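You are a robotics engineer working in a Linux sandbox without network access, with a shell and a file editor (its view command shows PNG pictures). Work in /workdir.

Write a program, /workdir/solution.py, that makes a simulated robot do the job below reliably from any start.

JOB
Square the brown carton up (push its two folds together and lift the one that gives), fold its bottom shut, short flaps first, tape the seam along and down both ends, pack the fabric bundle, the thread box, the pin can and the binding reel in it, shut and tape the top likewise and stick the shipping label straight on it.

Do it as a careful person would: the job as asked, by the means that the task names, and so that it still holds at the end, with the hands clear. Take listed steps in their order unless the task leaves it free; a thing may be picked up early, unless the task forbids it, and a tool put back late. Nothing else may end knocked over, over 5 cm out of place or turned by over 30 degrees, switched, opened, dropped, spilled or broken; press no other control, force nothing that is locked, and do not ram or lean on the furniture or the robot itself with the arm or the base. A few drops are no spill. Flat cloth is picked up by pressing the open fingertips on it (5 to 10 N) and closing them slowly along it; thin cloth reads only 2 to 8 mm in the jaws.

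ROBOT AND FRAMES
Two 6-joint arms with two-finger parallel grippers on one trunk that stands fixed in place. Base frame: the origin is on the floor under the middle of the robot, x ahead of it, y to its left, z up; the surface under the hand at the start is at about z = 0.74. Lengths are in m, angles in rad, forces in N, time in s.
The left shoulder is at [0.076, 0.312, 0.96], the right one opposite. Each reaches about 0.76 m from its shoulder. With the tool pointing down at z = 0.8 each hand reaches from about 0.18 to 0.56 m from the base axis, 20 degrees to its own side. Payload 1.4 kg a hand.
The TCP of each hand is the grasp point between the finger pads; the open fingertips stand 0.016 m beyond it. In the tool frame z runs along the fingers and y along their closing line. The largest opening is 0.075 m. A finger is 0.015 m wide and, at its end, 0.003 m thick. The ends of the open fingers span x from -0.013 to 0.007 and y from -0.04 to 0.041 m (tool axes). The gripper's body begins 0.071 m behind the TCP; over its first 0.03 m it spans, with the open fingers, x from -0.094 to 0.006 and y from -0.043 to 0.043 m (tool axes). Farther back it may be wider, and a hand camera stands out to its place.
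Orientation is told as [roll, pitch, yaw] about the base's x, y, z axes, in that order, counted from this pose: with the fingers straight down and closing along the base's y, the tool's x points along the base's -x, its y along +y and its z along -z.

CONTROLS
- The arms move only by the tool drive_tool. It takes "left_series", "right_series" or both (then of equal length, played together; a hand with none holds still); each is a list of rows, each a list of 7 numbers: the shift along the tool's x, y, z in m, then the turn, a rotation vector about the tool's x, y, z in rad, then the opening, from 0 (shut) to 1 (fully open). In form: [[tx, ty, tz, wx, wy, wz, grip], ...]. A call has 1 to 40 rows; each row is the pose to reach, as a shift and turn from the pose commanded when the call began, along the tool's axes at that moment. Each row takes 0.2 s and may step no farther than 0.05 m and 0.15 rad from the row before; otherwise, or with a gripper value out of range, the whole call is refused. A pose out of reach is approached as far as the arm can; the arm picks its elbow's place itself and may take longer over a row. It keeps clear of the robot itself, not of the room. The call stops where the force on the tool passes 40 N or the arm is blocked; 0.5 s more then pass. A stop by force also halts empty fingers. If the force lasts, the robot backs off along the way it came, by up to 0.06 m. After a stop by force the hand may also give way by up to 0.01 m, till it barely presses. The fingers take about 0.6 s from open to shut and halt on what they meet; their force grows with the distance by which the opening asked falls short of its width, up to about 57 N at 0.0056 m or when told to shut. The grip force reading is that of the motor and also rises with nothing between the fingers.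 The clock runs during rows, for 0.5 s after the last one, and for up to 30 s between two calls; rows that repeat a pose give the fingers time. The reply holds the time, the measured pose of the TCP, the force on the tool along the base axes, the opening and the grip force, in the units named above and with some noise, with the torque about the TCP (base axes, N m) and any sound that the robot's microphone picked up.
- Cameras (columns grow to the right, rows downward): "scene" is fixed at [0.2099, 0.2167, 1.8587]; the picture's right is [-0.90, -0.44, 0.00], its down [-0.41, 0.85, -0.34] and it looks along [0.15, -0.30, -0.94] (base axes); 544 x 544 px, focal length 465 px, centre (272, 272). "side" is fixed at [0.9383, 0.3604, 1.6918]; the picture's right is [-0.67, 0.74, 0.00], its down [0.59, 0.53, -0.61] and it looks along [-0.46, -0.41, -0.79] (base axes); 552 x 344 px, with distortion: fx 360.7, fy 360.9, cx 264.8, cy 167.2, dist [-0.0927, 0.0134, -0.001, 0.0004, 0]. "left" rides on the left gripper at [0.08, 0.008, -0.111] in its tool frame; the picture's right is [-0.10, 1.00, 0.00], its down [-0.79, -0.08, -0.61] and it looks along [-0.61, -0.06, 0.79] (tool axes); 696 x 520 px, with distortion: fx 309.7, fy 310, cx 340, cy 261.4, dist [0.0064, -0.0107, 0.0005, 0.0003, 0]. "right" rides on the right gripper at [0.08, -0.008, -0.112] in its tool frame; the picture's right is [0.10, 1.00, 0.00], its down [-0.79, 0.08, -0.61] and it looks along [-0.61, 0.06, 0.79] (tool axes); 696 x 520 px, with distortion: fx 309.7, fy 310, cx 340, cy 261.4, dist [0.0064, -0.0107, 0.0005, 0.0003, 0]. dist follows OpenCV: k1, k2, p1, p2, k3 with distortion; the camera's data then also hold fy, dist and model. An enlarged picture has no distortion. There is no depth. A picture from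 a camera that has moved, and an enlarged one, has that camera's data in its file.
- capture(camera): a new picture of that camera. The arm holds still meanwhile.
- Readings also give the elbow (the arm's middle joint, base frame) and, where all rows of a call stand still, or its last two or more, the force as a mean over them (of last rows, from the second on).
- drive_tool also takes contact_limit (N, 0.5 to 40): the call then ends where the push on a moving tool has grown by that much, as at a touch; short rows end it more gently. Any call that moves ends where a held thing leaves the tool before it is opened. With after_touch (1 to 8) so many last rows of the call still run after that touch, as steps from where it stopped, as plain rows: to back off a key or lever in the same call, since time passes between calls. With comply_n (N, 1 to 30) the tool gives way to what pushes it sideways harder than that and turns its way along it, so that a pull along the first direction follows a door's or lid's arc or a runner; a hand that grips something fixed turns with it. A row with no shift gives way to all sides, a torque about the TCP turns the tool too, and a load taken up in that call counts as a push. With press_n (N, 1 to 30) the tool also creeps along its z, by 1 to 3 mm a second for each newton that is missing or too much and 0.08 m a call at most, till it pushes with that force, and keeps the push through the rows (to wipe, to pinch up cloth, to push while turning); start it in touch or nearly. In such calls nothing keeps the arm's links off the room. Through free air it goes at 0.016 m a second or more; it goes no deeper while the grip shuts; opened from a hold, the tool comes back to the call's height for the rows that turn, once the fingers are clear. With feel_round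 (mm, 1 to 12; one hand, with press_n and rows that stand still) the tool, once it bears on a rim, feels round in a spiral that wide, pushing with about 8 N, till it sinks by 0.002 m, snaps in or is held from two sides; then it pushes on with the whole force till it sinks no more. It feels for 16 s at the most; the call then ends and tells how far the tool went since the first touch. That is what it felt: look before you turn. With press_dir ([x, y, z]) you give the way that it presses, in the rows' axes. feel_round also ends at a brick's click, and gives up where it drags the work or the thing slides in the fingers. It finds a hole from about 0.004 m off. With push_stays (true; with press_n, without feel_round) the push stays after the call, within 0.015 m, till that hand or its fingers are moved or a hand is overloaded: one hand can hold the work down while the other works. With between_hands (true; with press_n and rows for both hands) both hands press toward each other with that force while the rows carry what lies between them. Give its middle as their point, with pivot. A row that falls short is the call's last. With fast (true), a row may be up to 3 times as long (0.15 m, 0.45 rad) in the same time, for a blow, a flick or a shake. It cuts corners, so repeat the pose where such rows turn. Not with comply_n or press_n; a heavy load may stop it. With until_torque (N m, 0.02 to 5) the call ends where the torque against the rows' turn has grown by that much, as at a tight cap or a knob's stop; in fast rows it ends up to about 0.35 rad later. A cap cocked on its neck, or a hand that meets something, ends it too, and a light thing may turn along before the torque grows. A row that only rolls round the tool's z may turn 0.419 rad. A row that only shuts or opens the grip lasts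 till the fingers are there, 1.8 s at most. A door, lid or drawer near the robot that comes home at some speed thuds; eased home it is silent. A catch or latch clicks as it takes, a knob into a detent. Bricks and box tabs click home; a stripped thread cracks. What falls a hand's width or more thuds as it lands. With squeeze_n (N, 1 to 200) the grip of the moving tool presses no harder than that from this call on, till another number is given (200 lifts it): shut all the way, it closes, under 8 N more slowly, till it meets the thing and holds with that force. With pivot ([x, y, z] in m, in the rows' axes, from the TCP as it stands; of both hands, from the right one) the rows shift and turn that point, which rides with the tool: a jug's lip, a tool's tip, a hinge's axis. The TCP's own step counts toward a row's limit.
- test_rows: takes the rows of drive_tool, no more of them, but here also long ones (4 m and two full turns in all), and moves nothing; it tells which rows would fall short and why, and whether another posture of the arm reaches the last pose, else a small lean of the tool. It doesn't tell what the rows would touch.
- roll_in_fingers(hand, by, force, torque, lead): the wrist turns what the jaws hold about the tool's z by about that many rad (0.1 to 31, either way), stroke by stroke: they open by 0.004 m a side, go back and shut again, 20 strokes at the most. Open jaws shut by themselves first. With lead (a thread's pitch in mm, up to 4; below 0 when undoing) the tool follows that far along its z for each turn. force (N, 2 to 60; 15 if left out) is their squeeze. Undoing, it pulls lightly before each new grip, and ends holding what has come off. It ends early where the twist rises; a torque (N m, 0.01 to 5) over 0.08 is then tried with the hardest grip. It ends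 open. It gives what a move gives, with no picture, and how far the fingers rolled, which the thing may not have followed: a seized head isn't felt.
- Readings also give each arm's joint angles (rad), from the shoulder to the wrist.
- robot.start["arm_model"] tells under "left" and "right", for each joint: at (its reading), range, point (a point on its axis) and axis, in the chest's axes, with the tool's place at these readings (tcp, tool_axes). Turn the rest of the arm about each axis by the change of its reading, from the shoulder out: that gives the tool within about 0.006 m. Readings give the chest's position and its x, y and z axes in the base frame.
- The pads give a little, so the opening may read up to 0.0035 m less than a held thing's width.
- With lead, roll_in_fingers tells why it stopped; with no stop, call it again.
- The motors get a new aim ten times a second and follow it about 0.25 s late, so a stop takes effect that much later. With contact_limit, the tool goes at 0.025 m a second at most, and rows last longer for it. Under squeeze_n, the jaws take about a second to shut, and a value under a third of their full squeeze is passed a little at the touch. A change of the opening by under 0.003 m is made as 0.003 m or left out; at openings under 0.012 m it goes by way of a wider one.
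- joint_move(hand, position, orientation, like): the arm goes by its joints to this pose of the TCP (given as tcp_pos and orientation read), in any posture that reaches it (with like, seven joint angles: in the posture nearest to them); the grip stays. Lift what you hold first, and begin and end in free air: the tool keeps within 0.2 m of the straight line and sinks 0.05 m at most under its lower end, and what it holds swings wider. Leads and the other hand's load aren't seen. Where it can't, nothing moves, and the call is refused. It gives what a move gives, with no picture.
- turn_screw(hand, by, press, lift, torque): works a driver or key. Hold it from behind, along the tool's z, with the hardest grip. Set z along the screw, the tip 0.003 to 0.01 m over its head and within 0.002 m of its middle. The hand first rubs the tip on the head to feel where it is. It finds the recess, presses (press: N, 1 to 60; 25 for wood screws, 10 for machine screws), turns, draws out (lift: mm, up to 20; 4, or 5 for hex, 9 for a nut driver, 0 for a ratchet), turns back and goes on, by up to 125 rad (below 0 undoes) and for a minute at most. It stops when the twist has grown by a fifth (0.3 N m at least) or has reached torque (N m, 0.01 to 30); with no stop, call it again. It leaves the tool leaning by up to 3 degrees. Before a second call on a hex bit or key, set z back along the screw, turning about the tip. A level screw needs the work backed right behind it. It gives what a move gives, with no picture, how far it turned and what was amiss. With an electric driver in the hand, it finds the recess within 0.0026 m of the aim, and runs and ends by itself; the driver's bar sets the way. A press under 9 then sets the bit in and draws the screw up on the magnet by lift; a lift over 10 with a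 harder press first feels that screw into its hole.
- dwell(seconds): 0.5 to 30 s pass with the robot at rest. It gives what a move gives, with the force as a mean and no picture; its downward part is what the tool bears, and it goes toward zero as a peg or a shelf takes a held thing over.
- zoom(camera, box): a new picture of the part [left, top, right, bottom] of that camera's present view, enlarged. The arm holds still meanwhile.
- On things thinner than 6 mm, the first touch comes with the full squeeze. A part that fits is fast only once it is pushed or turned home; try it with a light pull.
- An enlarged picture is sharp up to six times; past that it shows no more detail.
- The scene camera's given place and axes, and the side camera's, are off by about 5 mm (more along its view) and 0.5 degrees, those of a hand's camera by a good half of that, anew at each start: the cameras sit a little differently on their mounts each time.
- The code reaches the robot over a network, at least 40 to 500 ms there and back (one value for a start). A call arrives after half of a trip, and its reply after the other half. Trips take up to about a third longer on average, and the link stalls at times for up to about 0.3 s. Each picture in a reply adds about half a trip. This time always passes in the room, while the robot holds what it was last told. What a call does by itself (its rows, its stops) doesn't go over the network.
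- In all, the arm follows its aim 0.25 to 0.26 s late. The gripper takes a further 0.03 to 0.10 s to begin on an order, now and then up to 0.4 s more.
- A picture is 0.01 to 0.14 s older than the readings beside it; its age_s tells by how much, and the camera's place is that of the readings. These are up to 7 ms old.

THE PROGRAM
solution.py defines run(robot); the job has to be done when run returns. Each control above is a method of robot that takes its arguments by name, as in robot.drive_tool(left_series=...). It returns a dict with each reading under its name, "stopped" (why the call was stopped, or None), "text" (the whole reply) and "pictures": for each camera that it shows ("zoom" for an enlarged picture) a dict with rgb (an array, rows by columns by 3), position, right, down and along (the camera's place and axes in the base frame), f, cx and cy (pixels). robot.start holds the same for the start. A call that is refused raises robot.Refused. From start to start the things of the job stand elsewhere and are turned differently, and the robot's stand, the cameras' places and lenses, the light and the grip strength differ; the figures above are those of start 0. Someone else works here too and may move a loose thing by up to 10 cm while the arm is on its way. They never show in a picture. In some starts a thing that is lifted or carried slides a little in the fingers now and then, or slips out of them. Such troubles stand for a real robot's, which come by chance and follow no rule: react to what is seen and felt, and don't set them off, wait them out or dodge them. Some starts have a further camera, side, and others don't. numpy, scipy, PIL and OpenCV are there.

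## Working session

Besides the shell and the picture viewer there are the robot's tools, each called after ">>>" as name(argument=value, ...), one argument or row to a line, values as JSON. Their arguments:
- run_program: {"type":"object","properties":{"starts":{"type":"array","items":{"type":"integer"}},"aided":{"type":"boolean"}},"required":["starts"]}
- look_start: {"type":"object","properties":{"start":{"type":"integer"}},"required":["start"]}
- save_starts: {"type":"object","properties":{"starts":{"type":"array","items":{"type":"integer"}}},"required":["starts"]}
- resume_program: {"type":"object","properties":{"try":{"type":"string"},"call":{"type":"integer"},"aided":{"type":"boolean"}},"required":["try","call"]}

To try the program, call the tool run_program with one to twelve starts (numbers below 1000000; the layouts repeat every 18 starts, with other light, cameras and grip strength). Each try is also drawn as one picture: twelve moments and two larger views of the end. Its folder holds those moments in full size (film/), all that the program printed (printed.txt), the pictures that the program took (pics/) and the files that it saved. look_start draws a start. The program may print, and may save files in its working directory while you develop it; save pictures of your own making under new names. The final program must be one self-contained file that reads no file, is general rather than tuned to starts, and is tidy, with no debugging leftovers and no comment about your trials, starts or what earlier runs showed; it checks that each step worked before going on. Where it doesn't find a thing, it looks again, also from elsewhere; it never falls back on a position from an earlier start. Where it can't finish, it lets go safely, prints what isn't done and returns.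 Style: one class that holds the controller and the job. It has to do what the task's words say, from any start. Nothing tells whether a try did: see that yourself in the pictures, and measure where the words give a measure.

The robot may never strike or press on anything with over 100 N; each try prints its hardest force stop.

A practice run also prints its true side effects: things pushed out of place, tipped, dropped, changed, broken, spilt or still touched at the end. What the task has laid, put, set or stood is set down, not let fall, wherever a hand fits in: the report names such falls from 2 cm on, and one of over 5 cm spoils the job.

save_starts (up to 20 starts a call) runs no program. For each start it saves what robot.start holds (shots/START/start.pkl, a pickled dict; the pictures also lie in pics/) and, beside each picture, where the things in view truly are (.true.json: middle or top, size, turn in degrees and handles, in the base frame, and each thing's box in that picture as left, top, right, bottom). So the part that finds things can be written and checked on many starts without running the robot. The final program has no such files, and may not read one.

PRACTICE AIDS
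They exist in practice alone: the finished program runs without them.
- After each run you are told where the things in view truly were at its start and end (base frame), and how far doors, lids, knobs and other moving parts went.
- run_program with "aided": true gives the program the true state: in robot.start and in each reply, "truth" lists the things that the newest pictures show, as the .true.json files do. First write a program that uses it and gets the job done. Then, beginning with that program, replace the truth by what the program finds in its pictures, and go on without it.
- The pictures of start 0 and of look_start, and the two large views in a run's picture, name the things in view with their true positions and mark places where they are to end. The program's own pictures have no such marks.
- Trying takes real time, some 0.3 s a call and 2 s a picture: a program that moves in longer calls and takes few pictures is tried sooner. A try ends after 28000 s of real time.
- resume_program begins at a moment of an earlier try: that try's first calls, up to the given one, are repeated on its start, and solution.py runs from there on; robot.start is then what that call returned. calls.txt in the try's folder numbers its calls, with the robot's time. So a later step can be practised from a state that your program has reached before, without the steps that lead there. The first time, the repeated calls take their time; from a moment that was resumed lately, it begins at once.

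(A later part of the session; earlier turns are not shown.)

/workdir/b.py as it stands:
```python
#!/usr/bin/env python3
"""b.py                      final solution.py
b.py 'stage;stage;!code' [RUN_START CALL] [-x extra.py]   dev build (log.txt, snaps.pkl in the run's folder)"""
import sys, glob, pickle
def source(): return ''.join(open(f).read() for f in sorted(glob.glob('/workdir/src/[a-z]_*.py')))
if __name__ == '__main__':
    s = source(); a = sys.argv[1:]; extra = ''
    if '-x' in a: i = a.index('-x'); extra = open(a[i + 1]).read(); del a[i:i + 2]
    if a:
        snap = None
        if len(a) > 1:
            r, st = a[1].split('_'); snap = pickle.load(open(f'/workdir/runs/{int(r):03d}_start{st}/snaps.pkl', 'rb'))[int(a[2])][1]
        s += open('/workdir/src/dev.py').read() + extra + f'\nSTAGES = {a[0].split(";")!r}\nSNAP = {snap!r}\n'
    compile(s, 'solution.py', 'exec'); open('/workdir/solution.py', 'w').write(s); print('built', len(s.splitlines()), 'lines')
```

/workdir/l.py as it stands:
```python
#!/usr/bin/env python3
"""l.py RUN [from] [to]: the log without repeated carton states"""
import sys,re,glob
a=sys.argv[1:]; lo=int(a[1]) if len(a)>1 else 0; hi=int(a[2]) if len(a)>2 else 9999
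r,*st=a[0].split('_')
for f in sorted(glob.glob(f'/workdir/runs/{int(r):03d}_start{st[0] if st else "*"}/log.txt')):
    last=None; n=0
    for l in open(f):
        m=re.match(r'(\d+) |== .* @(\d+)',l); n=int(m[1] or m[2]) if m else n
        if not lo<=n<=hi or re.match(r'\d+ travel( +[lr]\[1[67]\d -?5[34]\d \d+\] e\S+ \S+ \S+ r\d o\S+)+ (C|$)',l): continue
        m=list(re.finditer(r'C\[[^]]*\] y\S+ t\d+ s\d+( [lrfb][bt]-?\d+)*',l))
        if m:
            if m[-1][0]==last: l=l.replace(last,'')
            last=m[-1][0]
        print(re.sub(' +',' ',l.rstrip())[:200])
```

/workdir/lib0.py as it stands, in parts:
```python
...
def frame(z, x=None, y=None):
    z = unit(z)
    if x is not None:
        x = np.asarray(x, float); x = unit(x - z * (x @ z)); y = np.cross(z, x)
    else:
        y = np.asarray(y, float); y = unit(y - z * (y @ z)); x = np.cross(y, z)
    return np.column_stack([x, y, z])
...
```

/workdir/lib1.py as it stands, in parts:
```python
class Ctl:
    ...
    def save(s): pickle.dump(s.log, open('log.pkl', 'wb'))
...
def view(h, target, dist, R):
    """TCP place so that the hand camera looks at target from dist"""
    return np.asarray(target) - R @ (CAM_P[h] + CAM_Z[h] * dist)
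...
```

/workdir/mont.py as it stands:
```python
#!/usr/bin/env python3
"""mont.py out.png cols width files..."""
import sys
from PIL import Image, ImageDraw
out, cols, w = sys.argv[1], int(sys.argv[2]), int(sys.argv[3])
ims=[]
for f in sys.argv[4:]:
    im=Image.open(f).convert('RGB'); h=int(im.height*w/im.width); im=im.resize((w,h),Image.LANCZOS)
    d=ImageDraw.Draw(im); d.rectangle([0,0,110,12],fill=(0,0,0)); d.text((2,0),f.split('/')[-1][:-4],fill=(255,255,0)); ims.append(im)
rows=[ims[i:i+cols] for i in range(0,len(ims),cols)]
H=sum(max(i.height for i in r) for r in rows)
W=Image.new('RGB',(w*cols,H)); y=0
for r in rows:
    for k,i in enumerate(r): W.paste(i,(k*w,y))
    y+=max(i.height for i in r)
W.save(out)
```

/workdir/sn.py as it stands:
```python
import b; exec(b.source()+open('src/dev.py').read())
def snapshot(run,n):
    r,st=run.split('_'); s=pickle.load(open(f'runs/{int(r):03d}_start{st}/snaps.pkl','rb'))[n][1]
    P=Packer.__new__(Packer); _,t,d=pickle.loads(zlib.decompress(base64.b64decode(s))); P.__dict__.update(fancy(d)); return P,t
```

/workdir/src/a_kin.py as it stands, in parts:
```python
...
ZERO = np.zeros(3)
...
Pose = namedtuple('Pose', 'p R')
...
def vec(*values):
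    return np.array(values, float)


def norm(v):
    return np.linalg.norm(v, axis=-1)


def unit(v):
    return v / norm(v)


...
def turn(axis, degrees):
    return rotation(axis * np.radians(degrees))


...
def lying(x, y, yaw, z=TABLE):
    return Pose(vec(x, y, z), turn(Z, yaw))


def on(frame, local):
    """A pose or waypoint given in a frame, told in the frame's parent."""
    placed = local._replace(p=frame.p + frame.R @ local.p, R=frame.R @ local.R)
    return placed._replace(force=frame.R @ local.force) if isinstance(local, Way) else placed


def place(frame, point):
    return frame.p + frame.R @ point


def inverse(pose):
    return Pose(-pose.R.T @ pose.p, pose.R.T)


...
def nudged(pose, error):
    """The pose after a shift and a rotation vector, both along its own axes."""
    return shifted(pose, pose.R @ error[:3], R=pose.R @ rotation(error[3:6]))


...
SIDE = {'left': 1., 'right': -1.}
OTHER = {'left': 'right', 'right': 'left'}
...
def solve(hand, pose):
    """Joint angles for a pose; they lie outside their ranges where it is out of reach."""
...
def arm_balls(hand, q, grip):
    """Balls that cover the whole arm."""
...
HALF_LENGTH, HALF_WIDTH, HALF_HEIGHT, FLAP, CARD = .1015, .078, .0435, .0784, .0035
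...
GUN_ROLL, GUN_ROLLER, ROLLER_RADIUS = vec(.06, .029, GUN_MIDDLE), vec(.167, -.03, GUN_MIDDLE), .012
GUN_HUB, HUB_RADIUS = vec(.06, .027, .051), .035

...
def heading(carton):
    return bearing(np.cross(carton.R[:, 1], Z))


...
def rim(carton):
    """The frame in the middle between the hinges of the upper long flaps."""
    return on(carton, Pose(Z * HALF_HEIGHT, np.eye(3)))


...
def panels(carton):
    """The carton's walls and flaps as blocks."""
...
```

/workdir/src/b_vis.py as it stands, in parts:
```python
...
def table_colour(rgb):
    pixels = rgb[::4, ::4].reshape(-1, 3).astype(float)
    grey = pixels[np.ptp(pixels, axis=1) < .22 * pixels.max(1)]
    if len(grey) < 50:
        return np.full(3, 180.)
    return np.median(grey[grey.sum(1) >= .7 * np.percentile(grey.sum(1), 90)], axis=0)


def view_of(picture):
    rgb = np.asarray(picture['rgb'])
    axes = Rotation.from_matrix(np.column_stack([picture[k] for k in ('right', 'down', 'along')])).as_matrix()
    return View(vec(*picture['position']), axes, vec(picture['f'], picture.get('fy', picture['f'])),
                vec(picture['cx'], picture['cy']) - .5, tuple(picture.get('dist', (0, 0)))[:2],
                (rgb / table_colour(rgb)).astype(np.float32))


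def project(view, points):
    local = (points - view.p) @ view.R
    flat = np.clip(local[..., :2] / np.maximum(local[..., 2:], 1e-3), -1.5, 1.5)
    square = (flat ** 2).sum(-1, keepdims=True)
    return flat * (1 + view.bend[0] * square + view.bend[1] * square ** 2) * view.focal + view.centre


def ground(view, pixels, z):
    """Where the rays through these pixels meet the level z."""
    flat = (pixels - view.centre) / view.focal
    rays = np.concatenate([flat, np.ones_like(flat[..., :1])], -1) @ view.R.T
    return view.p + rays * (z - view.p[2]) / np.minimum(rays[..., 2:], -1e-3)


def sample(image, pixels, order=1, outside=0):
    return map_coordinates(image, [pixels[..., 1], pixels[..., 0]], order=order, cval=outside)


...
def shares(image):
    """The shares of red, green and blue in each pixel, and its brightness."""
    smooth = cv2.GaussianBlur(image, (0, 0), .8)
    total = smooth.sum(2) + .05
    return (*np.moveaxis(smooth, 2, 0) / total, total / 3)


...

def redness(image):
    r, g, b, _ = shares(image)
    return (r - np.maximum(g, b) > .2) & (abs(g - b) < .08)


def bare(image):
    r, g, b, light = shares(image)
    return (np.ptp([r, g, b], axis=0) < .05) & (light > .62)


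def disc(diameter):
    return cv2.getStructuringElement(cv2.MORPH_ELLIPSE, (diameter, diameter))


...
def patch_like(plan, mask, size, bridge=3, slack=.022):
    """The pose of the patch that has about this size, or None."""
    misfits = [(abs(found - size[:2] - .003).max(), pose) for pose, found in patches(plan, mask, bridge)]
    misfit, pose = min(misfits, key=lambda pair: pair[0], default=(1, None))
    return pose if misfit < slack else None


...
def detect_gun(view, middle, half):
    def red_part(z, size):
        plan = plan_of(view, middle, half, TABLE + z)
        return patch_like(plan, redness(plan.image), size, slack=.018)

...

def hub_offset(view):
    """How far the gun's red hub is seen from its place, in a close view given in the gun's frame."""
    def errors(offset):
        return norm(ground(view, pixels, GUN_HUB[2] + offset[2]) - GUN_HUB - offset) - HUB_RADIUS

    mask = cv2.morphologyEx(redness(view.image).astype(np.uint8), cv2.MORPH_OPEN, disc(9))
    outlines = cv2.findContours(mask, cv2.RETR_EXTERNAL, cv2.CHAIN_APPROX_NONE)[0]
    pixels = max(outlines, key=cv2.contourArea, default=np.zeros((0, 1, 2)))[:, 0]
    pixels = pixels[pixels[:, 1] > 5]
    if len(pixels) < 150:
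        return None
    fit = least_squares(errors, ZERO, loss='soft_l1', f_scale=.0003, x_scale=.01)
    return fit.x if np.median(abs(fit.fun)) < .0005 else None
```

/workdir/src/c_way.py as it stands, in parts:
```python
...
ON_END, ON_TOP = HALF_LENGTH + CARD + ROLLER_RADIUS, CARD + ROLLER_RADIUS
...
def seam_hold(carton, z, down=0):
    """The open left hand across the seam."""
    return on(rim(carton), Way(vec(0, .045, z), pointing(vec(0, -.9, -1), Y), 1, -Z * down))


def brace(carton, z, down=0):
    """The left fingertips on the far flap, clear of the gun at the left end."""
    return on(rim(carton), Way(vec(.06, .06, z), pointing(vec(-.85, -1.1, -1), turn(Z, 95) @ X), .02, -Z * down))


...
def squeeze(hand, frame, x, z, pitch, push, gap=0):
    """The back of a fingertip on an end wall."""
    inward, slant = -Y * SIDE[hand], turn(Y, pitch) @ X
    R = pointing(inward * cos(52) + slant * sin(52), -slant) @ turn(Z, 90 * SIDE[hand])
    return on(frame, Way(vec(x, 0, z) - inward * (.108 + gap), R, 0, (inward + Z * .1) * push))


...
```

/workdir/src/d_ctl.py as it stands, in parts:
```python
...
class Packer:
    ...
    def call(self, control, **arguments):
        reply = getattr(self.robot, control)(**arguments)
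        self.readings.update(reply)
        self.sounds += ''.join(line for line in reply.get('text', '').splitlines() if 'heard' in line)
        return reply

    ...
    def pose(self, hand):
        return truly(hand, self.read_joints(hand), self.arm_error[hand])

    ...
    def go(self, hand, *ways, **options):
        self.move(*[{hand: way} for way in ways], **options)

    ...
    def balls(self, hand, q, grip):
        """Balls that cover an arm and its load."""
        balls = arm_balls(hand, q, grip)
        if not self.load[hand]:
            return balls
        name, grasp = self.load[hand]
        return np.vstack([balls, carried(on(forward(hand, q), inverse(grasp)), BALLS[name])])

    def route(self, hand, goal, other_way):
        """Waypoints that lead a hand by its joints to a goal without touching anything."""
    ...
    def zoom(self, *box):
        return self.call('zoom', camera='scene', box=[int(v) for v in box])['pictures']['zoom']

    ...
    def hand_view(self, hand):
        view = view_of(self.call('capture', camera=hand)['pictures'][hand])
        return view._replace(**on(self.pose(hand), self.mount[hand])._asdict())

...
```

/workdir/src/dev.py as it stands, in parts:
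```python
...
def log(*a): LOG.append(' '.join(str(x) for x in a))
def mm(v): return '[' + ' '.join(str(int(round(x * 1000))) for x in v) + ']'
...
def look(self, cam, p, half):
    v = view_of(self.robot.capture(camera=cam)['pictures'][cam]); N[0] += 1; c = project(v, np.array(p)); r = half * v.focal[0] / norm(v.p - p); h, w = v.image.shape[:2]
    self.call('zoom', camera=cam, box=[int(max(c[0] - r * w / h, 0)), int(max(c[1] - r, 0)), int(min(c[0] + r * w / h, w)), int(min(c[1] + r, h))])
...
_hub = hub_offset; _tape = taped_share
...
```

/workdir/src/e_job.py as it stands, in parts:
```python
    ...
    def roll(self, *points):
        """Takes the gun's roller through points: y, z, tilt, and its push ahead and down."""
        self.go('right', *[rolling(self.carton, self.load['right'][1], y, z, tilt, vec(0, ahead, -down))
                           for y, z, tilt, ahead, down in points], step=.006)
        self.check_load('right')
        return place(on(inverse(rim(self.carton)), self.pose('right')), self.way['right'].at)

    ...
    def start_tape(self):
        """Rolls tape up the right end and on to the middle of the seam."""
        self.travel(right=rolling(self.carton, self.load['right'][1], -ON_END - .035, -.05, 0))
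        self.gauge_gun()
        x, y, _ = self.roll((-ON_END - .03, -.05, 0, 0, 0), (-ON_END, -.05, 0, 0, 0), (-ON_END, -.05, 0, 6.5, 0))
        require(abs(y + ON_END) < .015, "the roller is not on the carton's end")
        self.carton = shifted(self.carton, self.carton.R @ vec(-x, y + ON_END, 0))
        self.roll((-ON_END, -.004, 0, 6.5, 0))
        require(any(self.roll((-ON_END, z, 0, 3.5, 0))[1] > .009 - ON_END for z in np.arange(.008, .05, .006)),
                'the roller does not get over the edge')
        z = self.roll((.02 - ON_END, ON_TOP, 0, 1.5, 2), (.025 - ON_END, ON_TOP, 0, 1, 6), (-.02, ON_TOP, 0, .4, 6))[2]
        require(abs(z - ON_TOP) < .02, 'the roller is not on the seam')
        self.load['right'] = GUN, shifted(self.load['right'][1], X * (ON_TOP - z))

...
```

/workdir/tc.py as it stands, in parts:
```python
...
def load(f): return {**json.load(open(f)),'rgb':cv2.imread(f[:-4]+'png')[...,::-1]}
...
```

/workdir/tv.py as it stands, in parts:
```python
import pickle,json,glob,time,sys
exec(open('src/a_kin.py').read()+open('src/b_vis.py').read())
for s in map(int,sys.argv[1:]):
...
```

>>> resume_program(
  try="066_start1",
  call=203,
  aided=true,
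)

```text
start 1: the program ran to its end; ended at 485 s after 13 calls; force stops 0; side effects: none; picture: runs/067_start1/film.png
truly, at the start (base frame, m): brown carton middle [0.429, 0.179, 0.742], turned -57.0 degrees; fabric bundle middle [0.265, 0.421, 0.756], turned -73.0 degrees; brown carton inside top [0.397, 0.158, 0.821], turned -57.0 degrees; thread box middle [0.398, 0.448, 0.755], turned -110.0 degrees; pin can middle [0.427, -0.296, 0.753], turned -135.0 degrees; binding reel middle [0.397, -0.185, 0.757], turned 115.0 degrees; shipping label middle [0.538, 0.452, 0.815], turned -113.0 degrees; brown carton left wall middle [0.416, 0.199, 0.748], turned to 2.0 degrees (shut 90.0, open 0.0); brown carton left bottom flap middle [0.349, 0.156, 0.748], turned to 0.0 degrees (shut 90.0, open 0.0); brown carton front bottom flap middle [0.359, 0.134, 0.742], turned to 0.0 degrees (shut 90.0, open 0.0); brown carton back bottom flap middle [0.443, 0.003, 0.751], turned to 0.0 degrees (shut 90.0, open 0.0); brown carton left top flap middle [0.483, 0.242, 0.748], turned to 0.0 degrees (shut 90.0, open 0.0); brown carton right bottom flap middle [0.459, -0.015, 0.744], turned to -0.0 degrees (shut 90.0, open 0.0); brown carton front top flap middle [0.499, 0.224, 0.742], turned to 0.0 degrees (shut 90.0, open 0.0); brown carton back wall middle [0.513, 0.048, 0.751], turned to 178.0 degrees (shut 90.0, open 0.0); label feeder middle [0.561, 0.441, 0.777], turned -113.0 degrees
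truly, at the end (base frame, m): brown carton middle [0.447, -0.033, 0.862], turned -76.0 degrees; fabric bundle middle [0.265, 0.421, 0.756], turned -73.0 degrees; brown carton inside top [0.524, -0.014, 0.9], turned -76.0 degrees; thread box middle [0.398, 0.448, 0.755], turned -110.0 degrees; pin can middle [0.427, -0.296, 0.753], turned -135.0 degrees; binding reel middle [0.4, -0.382, 0.757], turned 115.0 degrees; shipping label middle [0.538, 0.452, 0.815], turned -113.0 degrees; brown carton front bottom flap middle [0.486, -0.024, 0.906], turned to 90.2 degrees (shut 90.0, open 0.0); brown carton left bottom flap middle [0.509, 0.046, 0.902], turned to 90.0 degrees (shut 90.0, open 0.0); brown carton right bottom flap middle [0.541, -0.077, 0.902], turned to 90.0 degrees (shut 90.0, open 0.0); brown carton front top flap middle [0.446, -0.033, 0.779], turned to -1.4 degrees (shut 90.0, open 0.0); brown carton back bottom flap middle [0.564, -0.007, 0.906], turned to 90.2 degrees (shut 90.0, open 0.0); brown carton left wall middle [0.5, 0.085, 0.862], turned to 88.6 degrees (shut 90.0, open 0.0); brown carton right wall middle [0.55, -0.116, 0.862], turned to 88.6 degrees (shut 90.0, open 0.0); brown carton back wall middle [0.603, 0.002, 0.862], turned to 91.4 degrees (shut 90.0, open 0.0); brown carton left top flap middle [0.5, 0.086, 0.783], turned to -1.1 degrees (shut 90.0, open 0.0)
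truly, parts that move: brown carton left wall turns from 90 (shut) to 0 (open) degrees: 2 at the start, 2 to 88.7 on the way, 88.6 at the end; brown carton left bottom flap turns from 90 (shut) to 0 (open) degrees: 0 at the start, 0 to 90 on the way, 90 at the end; brown carton front bottom flap turns from 90 (shut) to 0 (open) degrees: 0 at the start, 0 to 90.3 on the way, 90.2 at the end; brown carton back bottom flap turns from 90 (shut) to 0 (open) degrees: 0 at the start, 0 to 90.3 on the way, 90.2 at the end; brown carton left top flap turns from 90 (shut) to 0 (open) degrees: 0 at the start, -1.2 to 0 on the way, -1.1 at the end; brown carton right bottom flap turns from 90 (shut) to 0 (open) degrees: -0 at the start, -0 to 90 on the way, 90 at the end; brown carton front top flap turns from 90 (shut) to 0 (open) degrees: 0 at the start, -3.3 to 0.4 on the way, -1.4 at the end; brown carton back wall turns from 90 (shut) to 0 (open) degrees: 178 at the start, 91.3 to 178 on the way, 91.4 at the end
FAILED RuntimeError('the jaws have missed a flap')
```

```bash
cd /workdir && ./l.py 67
```

```text
== !taped_share(self.close_up(self.carton.p,.28),self.carton) @204
205 taped 0.25
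== lay_on_side @205
206 travel l[383 111 857] e[0 1 -3] r1 o0.5 r[398 -165 857] e[-2 0 -3] r0 o0.0 C[466 -10 862] y4 t90 s89 lb90 rb90 fb90 bb90
207 lay_on_side l[383 63 871] e[-2 -17 11] r4 o0.5 r[387 -120 863] e[-11 16 3] r4 o0.0 C[472 -38 862] y10 t90 s89 lb90 rb90 fb90 bb90
208 lay_on_side l[398 62 954] e[0 -19 14] r5 o0.5 r[405 -115 951] e[-7 19 11] r5 o0.0 C[472 -42 862] y11 t90 s89 lb90 rb90 fb90 bb90
209 lay_on_side l[452 60 907] e[-1 -25 29] r7 o0.3 r[465 -104 908] e[-2 27 30] r8 o0.0 C[481 -44 862] y9 t90 s89 lb90 rb90 fb90 bb90 ft-3
210 lay_on_side l[451 124 883] e[0 -1 -2] r0 o0.5 r[472 -157 911] e[3 14 26] r5 o0.0 C[486 -85 886] y9 t90 s89 lb90 rb90 fb90 bb90 ft-3
212 SEEN C[509 -15 822] y13.0 s90.0 up(0, 0, 0, 0) fit 0.87 true C[480 -57 874] y12 t90 s89 lb90 rb90 fb90 bb90 ft-3 0s
213 SEEN C[472 -23 862] y12.7 s90.0 up(90, 90, 90, 90) fit 0.88 true 0s
213 taped 0.20
== stand_on_bottom @213
214 travel r[396 -77 912] e[1 0 -2] r0 o52.5 C[475 -27 862] y12 t90 s89 lb90 rb90 fb90 bb90
215 stand_up r[426 -22 894] e[-1 1 -3] r0 o52.5 C[507 -21 862] y15 t90 s89 lb90 rb90 fb90 bb90
216 grip r[431 -19 903] e[5 4 6] r1 o0.0 C[525 -16 862] y14 t90 s89 lb90 rb90 fb90 bb90
FAILED RuntimeError('the jaws have missed a flap')
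== failed @216
```

```bash
cd /workdir && export OMP_NUM_THREADS=1 && cat >> sn.py <<'E'
import json, glob
from PIL import Image
def picture(f):
    f=f.rsplit('.',1)[0]; d=json.load(open(f+'.json')); d['rgb']=np.array(Image.open(f+'.png').convert('RGB')); return view_of(d)
def blockgap(balls,blk):
    ax=np.array([unit(v) for v in blk[1:]]); h=norm(blk[1:]); d=abs((balls[:,:3]-blk[0])@ax.T)-h
    return (norm(np.maximum(d,0))-balls[:,3])
E
cat > t.py <<'E'
exec(open('sn.py').read())
P,t=snapshot('67_1',205)
fr=lying(*P.carton.p[:2],heading(P.carton))
for h in SIDE:
    g=squeeze(h,fr,-.064,.12,35,0,.03); r=P.route(h,g,P.way[OTHER[h]]); print(h,len(r),g.R.round(2).tolist())
    kn=[solve(h,w) for w in [P.way[h]]+r]
    for a,b_ in zip(kn,kn[1:]):
        print([(round(1000*(G:=np.min([blockgap(arm_balls(h,q,0),k) for k in panels(P.carton)],0)).min()),int(G.argmin())) for q in np.linspace(a,b_,12)])
fs=sorted(glob.glob('runs/067_start1/pics/*zoom.png')); v=nudged(picture(fs[0]),P.scene_error)
pts=np.array([[place(rim(P.carton), vec(x, y, CARD)) for x in np.arange(-.06,.061,.01)] for y in (-.08,0,.08)])
print(sample(shares(v.image)[2], project(v, pts)).round(2)); print(fs[0])
E
python3 t.py
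```

```text
left 1 [[-0.57, 0.45, 0.68], [-0.04, 0.82, -0.57], [-0.82, -0.35, -0.45]]
[(394, 37), (389, 37), (384, 37), (380, 37), (345, 36), (307, 36), (267, 16), (218, 16), (169, 16), (124, 16), (75, 8), (29, 8)]
right 1 [[-0.57, -0.55, 0.61], [-0.04, 0.75, 0.66], [-0.82, 0.35, -0.45]]
[(371, 37), (367, 37), (363, 37), (360, 37), (330, 36), (293, 18), (252, 18), (210, 18), (169, 18), (127, 0), (77, 0), (29, 0)]
[[0.24 0.24 0.24 0.24 0.24 0.14 0.13 0.13 0.13 0.13 0.25 0.25 0.25]
 [0.24 0.24 0.24 0.24 0.24 0.24 0.24 0.24 0.24 0.24 0.24 0.24 0.24]
 [0.24 0.24 0.24 0.24 0.24 0.25 0.24 0.26 0.24 0.24 0.24 0.24 0.24]]
runs/067_start1/pics/248_zoom.png
```

```bash
cd /workdir && python3 mont.py v/m.png 3 400 runs/066_start1/pics/246_zoom.png runs/067_start1/pics/248_zoom.png runs/067_start1/pics/*_scene.png; sed -n 160,166p runs/066_start1/calls.txt; sed -n 200,207p runs/067_start1/calls.txt; sed -n 200,204p runs/066_start1/calls.txt
```

```text
160 318.3 s drive_tool
161 324.8 s drive_tool
162 325.0 s capture
163 334.4 s drive_tool
164 335.5 s drive_tool
165 335.6 s capture
166 340.0 s drive_tool
200 446.3 s drive_tool
201 447.9 s drive_tool
202 453.7 s drive_tool
203 453.8 s zoom
204 454.0 s capture
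205 454.3 s zoom
206 458.2 s drive_tool
207 460.4 s drive_tool
200 446.5 s drive_tool
201 448.0 s drive_tool
202 454.1 s drive_tool
203 454.2 s zoom
204 458.1 s drive_tool
```

View /workdir/v/m.png

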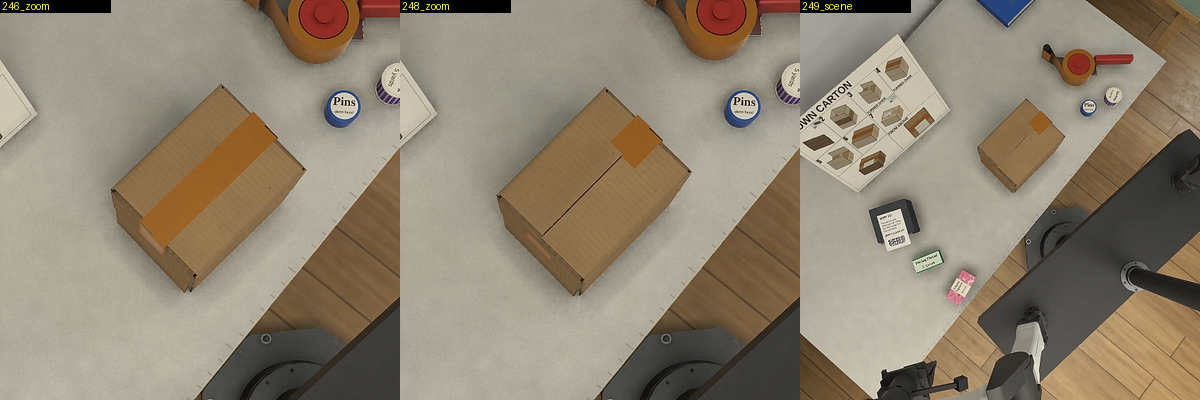

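```bash
cd /workdir && cat > x.py <<'E'
def peek(self):
    self.call('dwell', seconds=.5); log('  ROLLER', mm(place(on(inverse(rim(self.carton)), self.pose('right')), self.way['right'].at)))
    grasp = self.load['right'][1]; hub_offset(on(grasp, on(inverse(self.pose('right')), self.hand_view('right'))))
    self.call('capture', camera='left')
def rest(self):
    carton = self.carton
    self.go('left', seam_hold(carton, .006), seam_hold(carton, .04), step=.01)
    self.go('left', brace(carton, .03), by_joints=True)
    self.go('left', brace(carton, .004), brace(carton, .004, 18), step=.008)
    peek(self); look(self, 'side', (.48, -.03, .92), .12)
    for y, t in ((0, 8), (.02, 17), (.04, 28), (.06, 40)): self.roll((y, ON_TOP, t, .4, 6))
    look(self, 'side', (.48, -.03, .92), .12)
E
python3 b.py "!peek(self);!rest(self)" 66_1 169 -x x.py
```

```text
built 1706 lines
```

>>> resume_program(
  try="066_start1",
  call=169,
  aided=true,
)

```text
start 1: the program ran to its end; ended at 374 s after 18 calls; force stops 0; side effects: wr carton back bottom is still touched; wr gun is still touched; picture: runs/068_start1/film.png
truly, at the start (base frame, m): brown carton middle [0.429, 0.179, 0.742], turned -57.0 degrees; fabric bundle middle [0.265, 0.421, 0.756], turned -73.0 degrees; brown carton inside top [0.397, 0.158, 0.821], turned -57.0 degrees; thread box middle [0.398, 0.448, 0.755], turned -110.0 degrees; pin can middle [0.427, -0.296, 0.753], turned -135.0 degrees; binding reel middle [0.397, -0.185, 0.757], turned 115.0 degrees; shipping label middle [0.538, 0.452, 0.815], turned -113.0 degrees; brown carton left wall middle [0.416, 0.199, 0.748], turned to 2.0 degrees (shut 90.0, open 0.0); brown carton left bottom flap middle [0.349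, 0.156, 0.748], turned to 0.0 degrees (shut 90.0, open 0.0); brown carton front bottom flap middle [0.359, 0.134, 0.742], turned to 0.0 degrees (shut 90.0, open 0.0); brown carton back bottom flap middle [0.443, 0.003, 0.751], turned to 0.0 degrees (shut 90.0, open 0.0); brown carton left top flap middle [0.483, 0.242, 0.748], turned to 0.0 degrees (shut 90.0, open 0.0); brown carton right bottom flap middle [0.459, -0.015, 0.744], turned to -0.0 degrees (shut 90.0, open 0.0); brown carton front top flap middle [0.499, 0.224, 0.742], turned to 0.0 degrees (shut 90.0, open 0.0); brown carton back wall middle [0.513, 0.048, 0.751], turned to 178.0 degrees (shut 90.0, open 0.0); label feeder middle [0.561, 0.441, 0.777], turned -113.0 degrees
truly, at the end (base frame, m): brown carton middle [0.417, -0.087, 0.862], turned -39.0 degrees; fabric bundle middle [0.265, 0.421, 0.756], turned -73.0 degrees; brown carton inside top [0.467, -0.025, 0.9], turned -39.0 degrees; thread box middle [0.398, 0.448, 0.755], turned -110.0 degrees; pin can middle [0.427, -0.296, 0.753], turned -135.0 degrees; binding reel middle [0.4, -0.382, 0.757], turned 115.0 degrees; shipping label middle [0.538, 0.452, 0.815], turned -113.0 degrees; red tape gun middle [0.385, 0.051, 1.059], turned -37.0 degrees; brown carton left bottom flap middle [0.419, 0.014, 0.902], turned to 90.0 degrees (shut 90.0, open 0.0); brown carton back bottom flap middle [0.495, 0.004, 0.906], turned to 90.3 degrees (shut 90.0, open 0.0); brown carton back wall middle [0.52, 0.035, 0.862], turned to 91.4 degrees (shut 90.0, open 0.0); brown carton left wall middle [0.388, 0.04, 0.862], turned to 88.6 degrees (shut 90.0, open 0.0); brown carton front bottom flap middle [0.442, -0.056, 0.906], turned to 90.3 degrees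 (shut 90.0, open 0.0); brown carton right bottom flap middle [0.518, -0.065, 0.902], turned to 90.0 degrees (shut 90.0, open 0.0); brown carton left top flap middle [0.388, 0.04, 0.783], turned to -1.2 degrees (shut 90.0, open 0.0); brown carton back top flap middle [0.52, 0.035, 0.779], turned to -0.0 degrees (shut 90.0, open 0.0)
truly, parts that move: brown carton left wall turns from 90 (shut) to 0 (open) degrees: 2 at the start, 2 to 88.6 on the way, 88.6 at the end; brown carton left bottom flap turns from 90 (shut) to 0 (open) degrees: 0 at the start, 0 to 90 on the way, 90 at the end; brown carton front bottom flap turns from 90 (shut) to 0 (open) degrees: 0 at the start, 0 to 90.3 on the way, 90.3 at the end; brown carton back bottom flap turns from 90 (shut) to 0 (open) degrees: 0 at the start, 0 to 90.3 on the way, 90.3 at the end; brown carton left top flap turns from 90 (shut) to 0 (open) degrees: 0 at the start, -1.2 to 0 on the way, -1.2 at the end; brown carton right bottom flap turns from 90 (shut) to 0 (open) degrees: -0 at the start, -0 to 90 on the way, 90 at the end; brown carton front top flap turns from 90 (shut) to 0 (open) degrees: 0 at the start, 0 to 0 on the way, 0 at the end; brown carton back wall turns from 90 (shut) to 0 (open) degrees: 178 at the start, 91.3 to 178 on the way, 91.4 at the end
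```

```bash
cd /workdir && ./l.py 68; python3 mont.py v/m.png 2 500 runs/068_start1/pics/*zoom.png
```

```text
== !peek(self) @170
171 peek C[468 -26 862] y51 t90 s89 lb90 rb90 fb90 bb90
 ROLLER [-2 -20 11]
172 hub [4.6 0.1 0.5]
== !rest(self) @173
174 rest l[430 10 943] e[-1 0 -2] r1 o75.0 C[469 -25 862] y51 t90 s89 lb90 rb90 fb90 bb90
175 rest l[457 66 935] e[0 -1 -1] r0 o0.5
176 rest l[456 67 908] e[-1 1 -1] r1 o0.0 C[468 -26 862] y51 t90 s89 lb90 rb90 fb90 bb90
177 peek
 ROLLER [-3 -19 10]
178 hub [4.6 0. 0.7]
182 roll r[468 -17 922] e[1 0 1] r0 o21.8 heard: rip ROLLER [1 0 17]
183 roll r[453 -6 923] e[2 0 2] r1 o21.8 heard: rip ROLLER [1 18 17]
184 roll r[436 7 923] e[1 0 2] r0 o21.8 heard: rip ROLLER [1 40 18]
185 roll r[423 18 923] e[3 -2 2] r1 o21.8 heard: rip ROLLER [0 57 18]
== end @187
```

View /workdir/v/m.png

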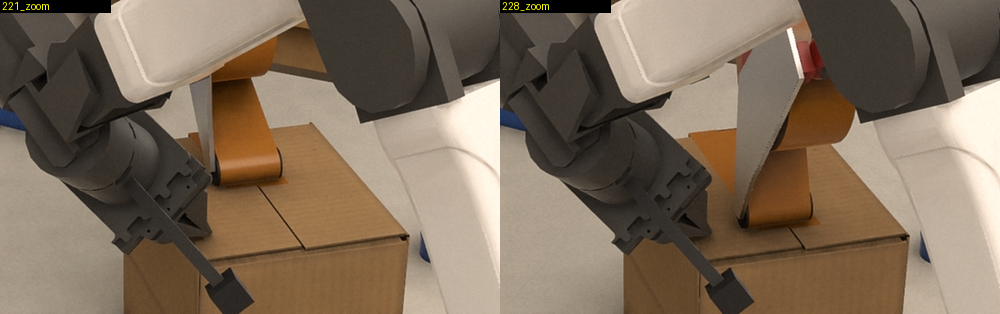

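```bash
cd /workdir && python3 b.py "!peek(self);!look(self,'side',(.46,-.01,.92),.14);!look(self,'scene',(.46,-.01,.92),.17)" 66_1 177 -x x.py
```

```text
built 1706 lines
```

>>> resume_program(
  try="066_start1",
  call=174,
  aided=true,
)

```text
start 1: the program ran to its end; ended at 374 s after 8 calls; force stops 0; side effects: wr carton back bottom is still touched; wr gun is still touched; picture: runs/069_start1/film.png
truly, at the start (base frame, m): brown carton middle [0.429, 0.179, 0.742], turned -57.0 degrees; fabric bundle middle [0.265, 0.421, 0.756], turned -73.0 degrees; brown carton inside top [0.397, 0.158, 0.821], turned -57.0 degrees; thread box middle [0.398, 0.448, 0.755], turned -110.0 degrees; pin can middle [0.427, -0.296, 0.753], turned -135.0 degrees; binding reel middle [0.397, -0.185, 0.757], turned 115.0 degrees; shipping label middle [0.538, 0.452, 0.815], turned -113.0 degrees; brown carton left wall middle [0.416, 0.199, 0.748], turned to 2.0 degrees (shut 90.0, open 0.0); brown carton left bottom flap middle [0.349, 0.156, 0.748], turned to 0.0 degrees (shut 90.0, open 0.0); brown carton front bottom flap middle [0.359, 0.134, 0.742], turned to 0.0 degrees (shut 90.0, open 0.0); brown carton back bottom flap middle [0.443, 0.003, 0.751], turned to 0.0 degrees (shut 90.0, open 0.0); brown carton left top flap middle [0.483, 0.242, 0.748], turned to 0.0 degrees (shut 90.0, open 0.0); brown carton right bottom flap middle [0.459, -0.015, 0.744], turned to -0.0 degrees (shut 90.0, open 0.0); brown carton front top flap middle [0.499, 0.224, 0.742], turned to 0.0 degrees (shut 90.0, open 0.0); brown carton back wall middle [0.513, 0.048, 0.751], turned to 178.0 degrees (shut 90.0, open 0.0); label feeder middle [0.561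, 0.441, 0.777], turned -113.0 degrees
truly, at the end (base frame, m): brown carton middle [0.417, -0.087, 0.862], turned -39.0 degrees; fabric bundle middle [0.265, 0.421, 0.756], turned -73.0 degrees; brown carton inside top [0.467, -0.025, 0.9], turned -39.0 degrees; thread box middle [0.398, 0.448, 0.755], turned -110.0 degrees; pin can middle [0.427, -0.296, 0.753], turned -135.0 degrees; binding reel middle [0.4, -0.382, 0.757], turned 115.0 degrees; shipping label middle [0.538, 0.452, 0.815], turned -113.0 degrees; red tape gun middle [0.336, 0.087, 1.039], turned -38.0 degrees; brown carton left bottom flap middle [0.419, 0.014, 0.902], turned to 90.0 degrees (shut 90.0, open 0.0); brown carton back bottom flap middle [0.495, 0.004, 0.906], turned to 90.3 degrees (shut 90.0, open 0.0); brown carton back wall middle [0.52, 0.035, 0.862], turned to 91.4 degrees (shut 90.0, open 0.0); brown carton left wall middle [0.389, 0.04, 0.862], turned to 88.6 degrees (shut 90.0, open 0.0); brown carton front bottom flap middle [0.442, -0.056, 0.906], turned to 90.3 degrees (shut 90.0, open 0.0); brown carton right bottom flap middle [0.518, -0.065, 0.902], turned to 90.0 degrees (shut 90.0, open 0.0); brown carton left top flap middle [0.388, 0.04, 0.783], turned to -1.2 degrees (shut 90.0, open 0.0); brown carton back top flap middle [0.52, 0.035, 0.779], turned to 0.0 degrees (shut 90.0, open 0.0)
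truly, parts that move: brown carton left wall turns from 90 (shut) to 0 (open) degrees: 2 at the start, 2 to 88.6 on the way, 88.6 at the end; brown carton left bottom flap turns from 90 (shut) to 0 (open) degrees: 0 at the start, 0 to 90 on the way, 90 at the end; brown carton front bottom flap turns from 90 (shut) to 0 (open) degrees: 0 at the start, 0 to 90.3 on the way, 90.3 at the end; brown carton back bottom flap turns from 90 (shut) to 0 (open) degrees: 0 at the start, 0 to 90.3 on the way, 90.3 at the end; brown carton left top flap turns from 90 (shut) to 0 (open) degrees: 0 at the start, -1.2 to 0 on the way, -1.2 at the end; brown carton right bottom flap turns from 90 (shut) to 0 (open) degrees: -0 at the start, -0 to 90 on the way, 90 at the end; brown carton front top flap turns from 90 (shut) to 0 (open) degrees: 0 at the start, 0 to 0 on the way, 0 at the end; brown carton back wall turns from 90 (shut) to 0 (open) degrees: 178 at the start, 91.3 to 178 on the way, 91.4 at the end
```

```bash
cd /workdir && ./l.py 69; python3 mont.py v/m.png 2 500 runs/069_start1/pics/*zoom.png; paste <(sed -n 166,190p runs/066_start1/calls.txt | cut -d' ' -f1,2) <(sed -n 166,190p runs/067_start1/calls.txt| cut -d' ' -f2) <(sed -n 166,174p runs/069_start1/calls.txt| cut -d' ' -f2) | tr '\t\n' ' |'
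```

```text
== !peek(self) @178
179 peek C[468 -26 862] y51 t90 s89 lb90 rb90 fb90 bb90
 ROLLER [-2 84 18]
180 hub None
== !look(self,'side',(.46,-.01,.92),.14) @181
== !look(self,'scene',(.46,-.01,.92),.17) @183
== end @185
166 340.0 340.0 340.0|167 342.5 342.5 342.5|168 344.4 344.6 344.4|169 349.0 349.2 349.0|170 353.7 353.9 353.7|171 355.8 355.8 355.8|172 359.9 359.9 359.9|173 368.5 368.5 368.5|174 370.8 370.8 370.8|175 373.3 373.3 |176 375.9 375.7 |177 378.4 378.2 |178 381.7 381.5 |179 383.4 383.1 |180 387.8 387.6 |181 389.5 389.3 |182 392.9 392.8 |183 396.9 396.7 |184 406.4 406.2 |185 409.4 409.2 |186 411.3 411.1 |187 412.3 412.0 |188 413.3 413.0 |189 414.6 414.3 |190 417.3 417.0 |
```

View /workdir/v/m.png

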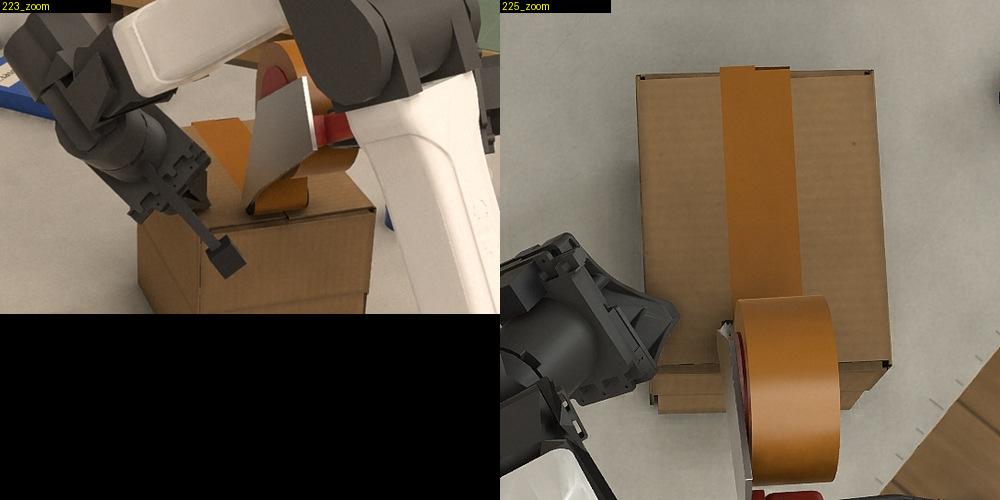

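```bash
cd /workdir && export OMP_NUM_THREADS=1 && cat > t.py <<'E'
exec(open('sn.py').read())
ims=[]
for f in (glob.glob('runs/069_start1/pics/*right.png')[0],glob.glob('runs/066_start1/pics/*right.png')[0]):
    v=picture(f); m=redness(v.image); im=np.array(Image.open(f).convert('RGB')); print(table_colour(im))
    r,g,b,l=shares(v.image); print([(r[y,290].round(2),g[y,290].round(2),b[y,290].round(2)) for y in (150,250,290)])
    im[m^(cv2.erode(m.astype(np.uint8),disc(5))>0)]=(0,255,0); ims.append(im)
Image.fromarray(np.hstack(ims)).resize((900,336)).save('v/m.png')
E
python3 t.py
```

```text
[174. 164. 148.]
[(np.float32(0.47), np.float32(0.32), np.float32(0.18)), (np.float32(0.34), np.float32(0.33), np.float32(0.31)), (np.float32(0.34), np.float32(0.31), np.float32(0.29))]
[179. 170. 159.]
[(np.float32(0.44), np.float32(0.32), np.float32(0.21)), (np.float32(0.37), np.float32(0.3), np.float32(0.29)), (np.float32(0.34), np.float32(0.3), np.float32(0.27))]
```

View /workdir/v/m.png

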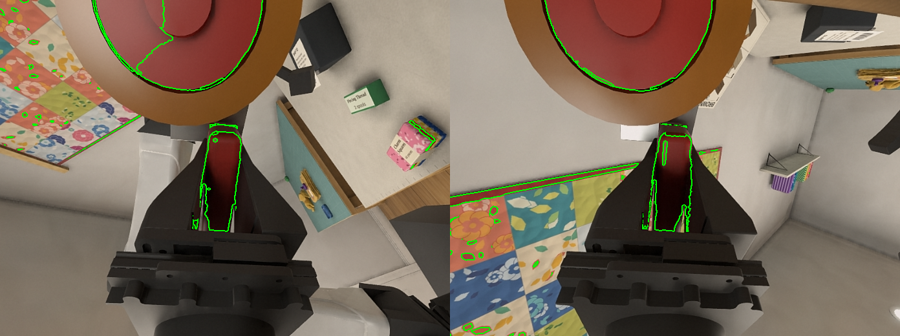

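```bash
cd /workdir && export OMP_NUM_THREADS=1 && python3 - <<'E'
s=open('src/b_vis.py').read()
a=s.index('def hub_offset')
s=s[:a]+'''def hub_offset(view):
    """How far the dark ring round the gun's hub lies off its place, in a view given in the gun's frame."""
    def errors(offset):
        return norm(ground(view, pixels, GUN_HUB[2] + offset[2]) - GUN_HUB - offset) - HUB_RADIUS

    light, offset = cv2.GaussianBlur(view.image[..., 0], (0, 0), 1), ZERO
    dark = cv2.morphologyEx(np.log(light + .02), cv2.MORPH_BLACKHAT, disc(15))
    spokes = np.array([turn(Z, angle) @ X for angle in range(96, 265, 3)])[:, None]
    for reach in (.018, .01, .004):
        radii = HUB_RADIUS + np.linspace(-reach, reach, 150)[:, None]
        lines = project(view, GUN_HUB + offset + spokes * radii)
        depths = sample(dark, lines)
        pixels = lines[np.arange(len(lines)), depths.argmax(1)][depths.max(1) > .25]
        if len(pixels) < 20:
            return None
        offset = least_squares(errors, offset, loss='soft_l1', f_scale=.0002, x_scale=.01).x
    return offset if np.median(abs(errors(offset))) < .0005 else None
'''
s=s.replace('''        return patch_like(plan, redness(plan.image), size, slack=.018)''','''        r, g, b, _ = shares(plan.image)
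        return patch_like(plan, (r - np.maximum(g, b) > .2) & (abs(g - b) < .08), size, slack=.018)''')
a=s.index('def redness'); b=s.index('def bare')
s=s[:a]+s[b:]
open('src/b_vis.py','w').write(s)
s=open('src/e_job.py').read()
s=s.replace("self.roll((-ON_END, z, 0, 3.5, 0))[1] > .009 - ON_END for z in np.arange(.008, .05, .006)","self.roll((-ON_END, z, 0, 2.5, 0))[1] > .018 - ON_END for z in np.arange(.014, .05, .006)")
s=s.replace("self.roll((.02 - ON_END, ON_TOP, 0, 1.5, 2), (.025 - ON_END, ON_TOP, 0, 1, 6),","self.roll((.025 - ON_END, ON_TOP, 0, 1, 1), (.025 - ON_END, ON_TOP, 0, 1, 6),")
open('src/e_job.py','w').write(s)
E
sed -i 's/vec(.06, .027, .051), .035/vec(.06, .029, .05), .036/' src/a_kin.py
cat > t.py <<'E'
exec(open('sn.py').read())
P,t=snapshot('65_1',158); g=P.load['right'][1]
for f in sorted(glob.glob('runs/06[5689]_start1/pics/*right.png'))[2:]:
    v=picture(f)._replace(**on(g,P.mount['right'])._asdict()); print(f[5:], _hub(v)*1000, _hub(on(Pose(vec(.015,0,.005),np.eye(3)),v))*1000,_hub(on(Pose(vec(-.015,0,-.005),np.eye(3)),v))*1000)
E
python3 t.py | cut -c1-140 | head -12
```

```text
065_start1/pics/192_right.png [-3.274 -2.307  0.816] [11.731 -2.301  5.84 ] [-18.283  -2.307  -4.211]
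065_start1/pics/194_right.png [-3.269 -2.339  0.867] [11.731 -2.334  5.851] [-18.269  -2.33   -4.156]
065_start1/pics/200_right.png [-3.156 -2.458  0.643] [11.833 -2.454  5.617] [-18.162  -2.459  -4.341]
065_start1/pics/207_right.png [-3.093 -2.493  0.704] [11.892 -2.481  5.623] [-18.094  -2.487  -4.346]
065_start1/pics/209_right.png [-3.093 -2.491  0.709] [11.913 -2.495  5.774] [-18.09   -2.491  -4.272]
065_start1/pics/222_right.png [-3.093 -2.514  0.748] [11.906 -2.516  5.734] [-18.091  -2.514  -4.22 ]
066_start1/pics/203_right.png [-3.146 -2.458  0.69 ] [11.855 -2.47   5.715] [-18.146  -2.461  -4.322]
068_start1/pics/212_right.png [-3.124 -2.476  0.663] [11.891 -2.5    5.708] [-18.114  -2.491  -4.311]
068_start1/pics/218_right.png [-3.083 -2.545  0.731] [11.916 -2.545  5.738] [-18.083  -2.545  -4.263]
069_start1/pics/220_right.png [-3.123 -2.516  0.757] [11.883 -2.519  5.782] [-18.117  -2.519  -4.212]
```

```bash
cd /workdir && sed -i 's/vec(.06, .029, .05), .036/vec(.06, .0267, .051), .036/' src/a_kin.py; python3 b.py "straighten;!taped_share(self.last_seen['carton'],self.carton);lay_on_side;stand_on_bottom;pack('fabric bundle');pack('thread box');pack('pin can');pack('binding reel')" 66_1 190
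```

```text
built 1694 lines
```

>>> resume_program(
  try="066_start1",
  call=190,
  aided=true,
)

```text
start 1: the program ran to its end; ended at 589 s after 66 calls; force stops 0; side effects: none; picture: runs/070_start1/film.png
truly, at the start (base frame, m): brown carton middle [0.429, 0.179, 0.742], turned -57.0 degrees; fabric bundle middle [0.265, 0.421, 0.756], turned -73.0 degrees; brown carton inside top [0.397, 0.158, 0.821], turned -57.0 degrees; thread box middle [0.398, 0.448, 0.755], turned -110.0 degrees; pin can middle [0.427, -0.296, 0.753], turned -135.0 degrees; binding reel middle [0.397, -0.185, 0.757], turned 115.0 degrees; shipping label middle [0.538, 0.452, 0.815], turned -113.0 degrees; brown carton left wall middle [0.416, 0.199, 0.748], turned to 2.0 degrees (shut 90.0, open 0.0); brown carton left bottom flap middle [0.349, 0.156, 0.748], turned to 0.0 degrees (shut 90.0, open 0.0); brown carton front bottom flap middle [0.359, 0.134, 0.742], turned to 0.0 degrees (shut 90.0, open 0.0); brown carton back bottom flap middle [0.443, 0.003, 0.751], turned to 0.0 degrees (shut 90.0, open 0.0); brown carton left top flap middle [0.483, 0.242, 0.748], turned to 0.0 degrees (shut 90.0, open 0.0); brown carton right bottom flap middle [0.459, -0.015, 0.744], turned to -0.0 degrees (shut 90.0, open 0.0); brown carton front top flap middle [0.499, 0.224, 0.742], turned to 0.0 degrees (shut 90.0, open 0.0); brown carton back wall middle [0.513, 0.048, 0.751], turned to 178.0 degrees (shut 90.0, open 0.0); label feeder middle [0.561, 0.441, 0.777], turned -113.0 degrees
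truly, at the end (base frame, m): brown carton middle [0.537, -0.01, 0.785], turned -89.0 degrees; fabric bundle middle [0.497, 0.028, 0.764], turned 93.0 degrees; brown carton inside top [0.458, -0.01, 0.748], turned -89.0 degrees; thread box middle [0.435, 0.03, 0.762], turned 91.0 degrees; pin can middle [0.499, -0.07, 0.76], turned -133.0 degrees; binding reel middle [0.4, -0.382, 0.757], turned 115.0 degrees; shipping label middle [0.538, 0.452, 0.815], turned -113.0 degrees
truly, parts that move: brown carton left wall turns from 90 (shut) to 0 (open) degrees: 2 at the start, 2 to 88.7 on the way, 88.6 at the end; brown carton left bottom flap turns from 90 (shut) to 0 (open) degrees: 0 at the start, 0 to 90 on the way, 89.9 at the end; brown carton front bottom flap turns from 90 (shut) to 0 (open) degrees: 0 at the start, 0 to 90.3 on the way, 90.2 at the end; brown carton back bottom flap turns from 90 (shut) to 0 (open) degrees: 0 at the start, 0 to 90.3 on the way, 90.2 at the end; brown carton left top flap turns from 90 (shut) to 0 (open) degrees: 0 at the start, -1.4 to 0 on the way, -1.4 at the end; brown carton right bottom flap turns from 90 (shut) to 0 (open) degrees: -0 at the start, -0 to 90 on the way, 89.9 at the end; brown carton front top flap turns from 90 (shut) to 0 (open) degrees: 0 at the start, -15.6 to 5.1 on the way, 5 at the end; brown carton back wall turns from 90 (shut) to 0 (open) degrees: 178 at the start, 91.3 to 178 on the way, 91.4 at the end
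FAILED RuntimeError('the carton does not look as it should')
```

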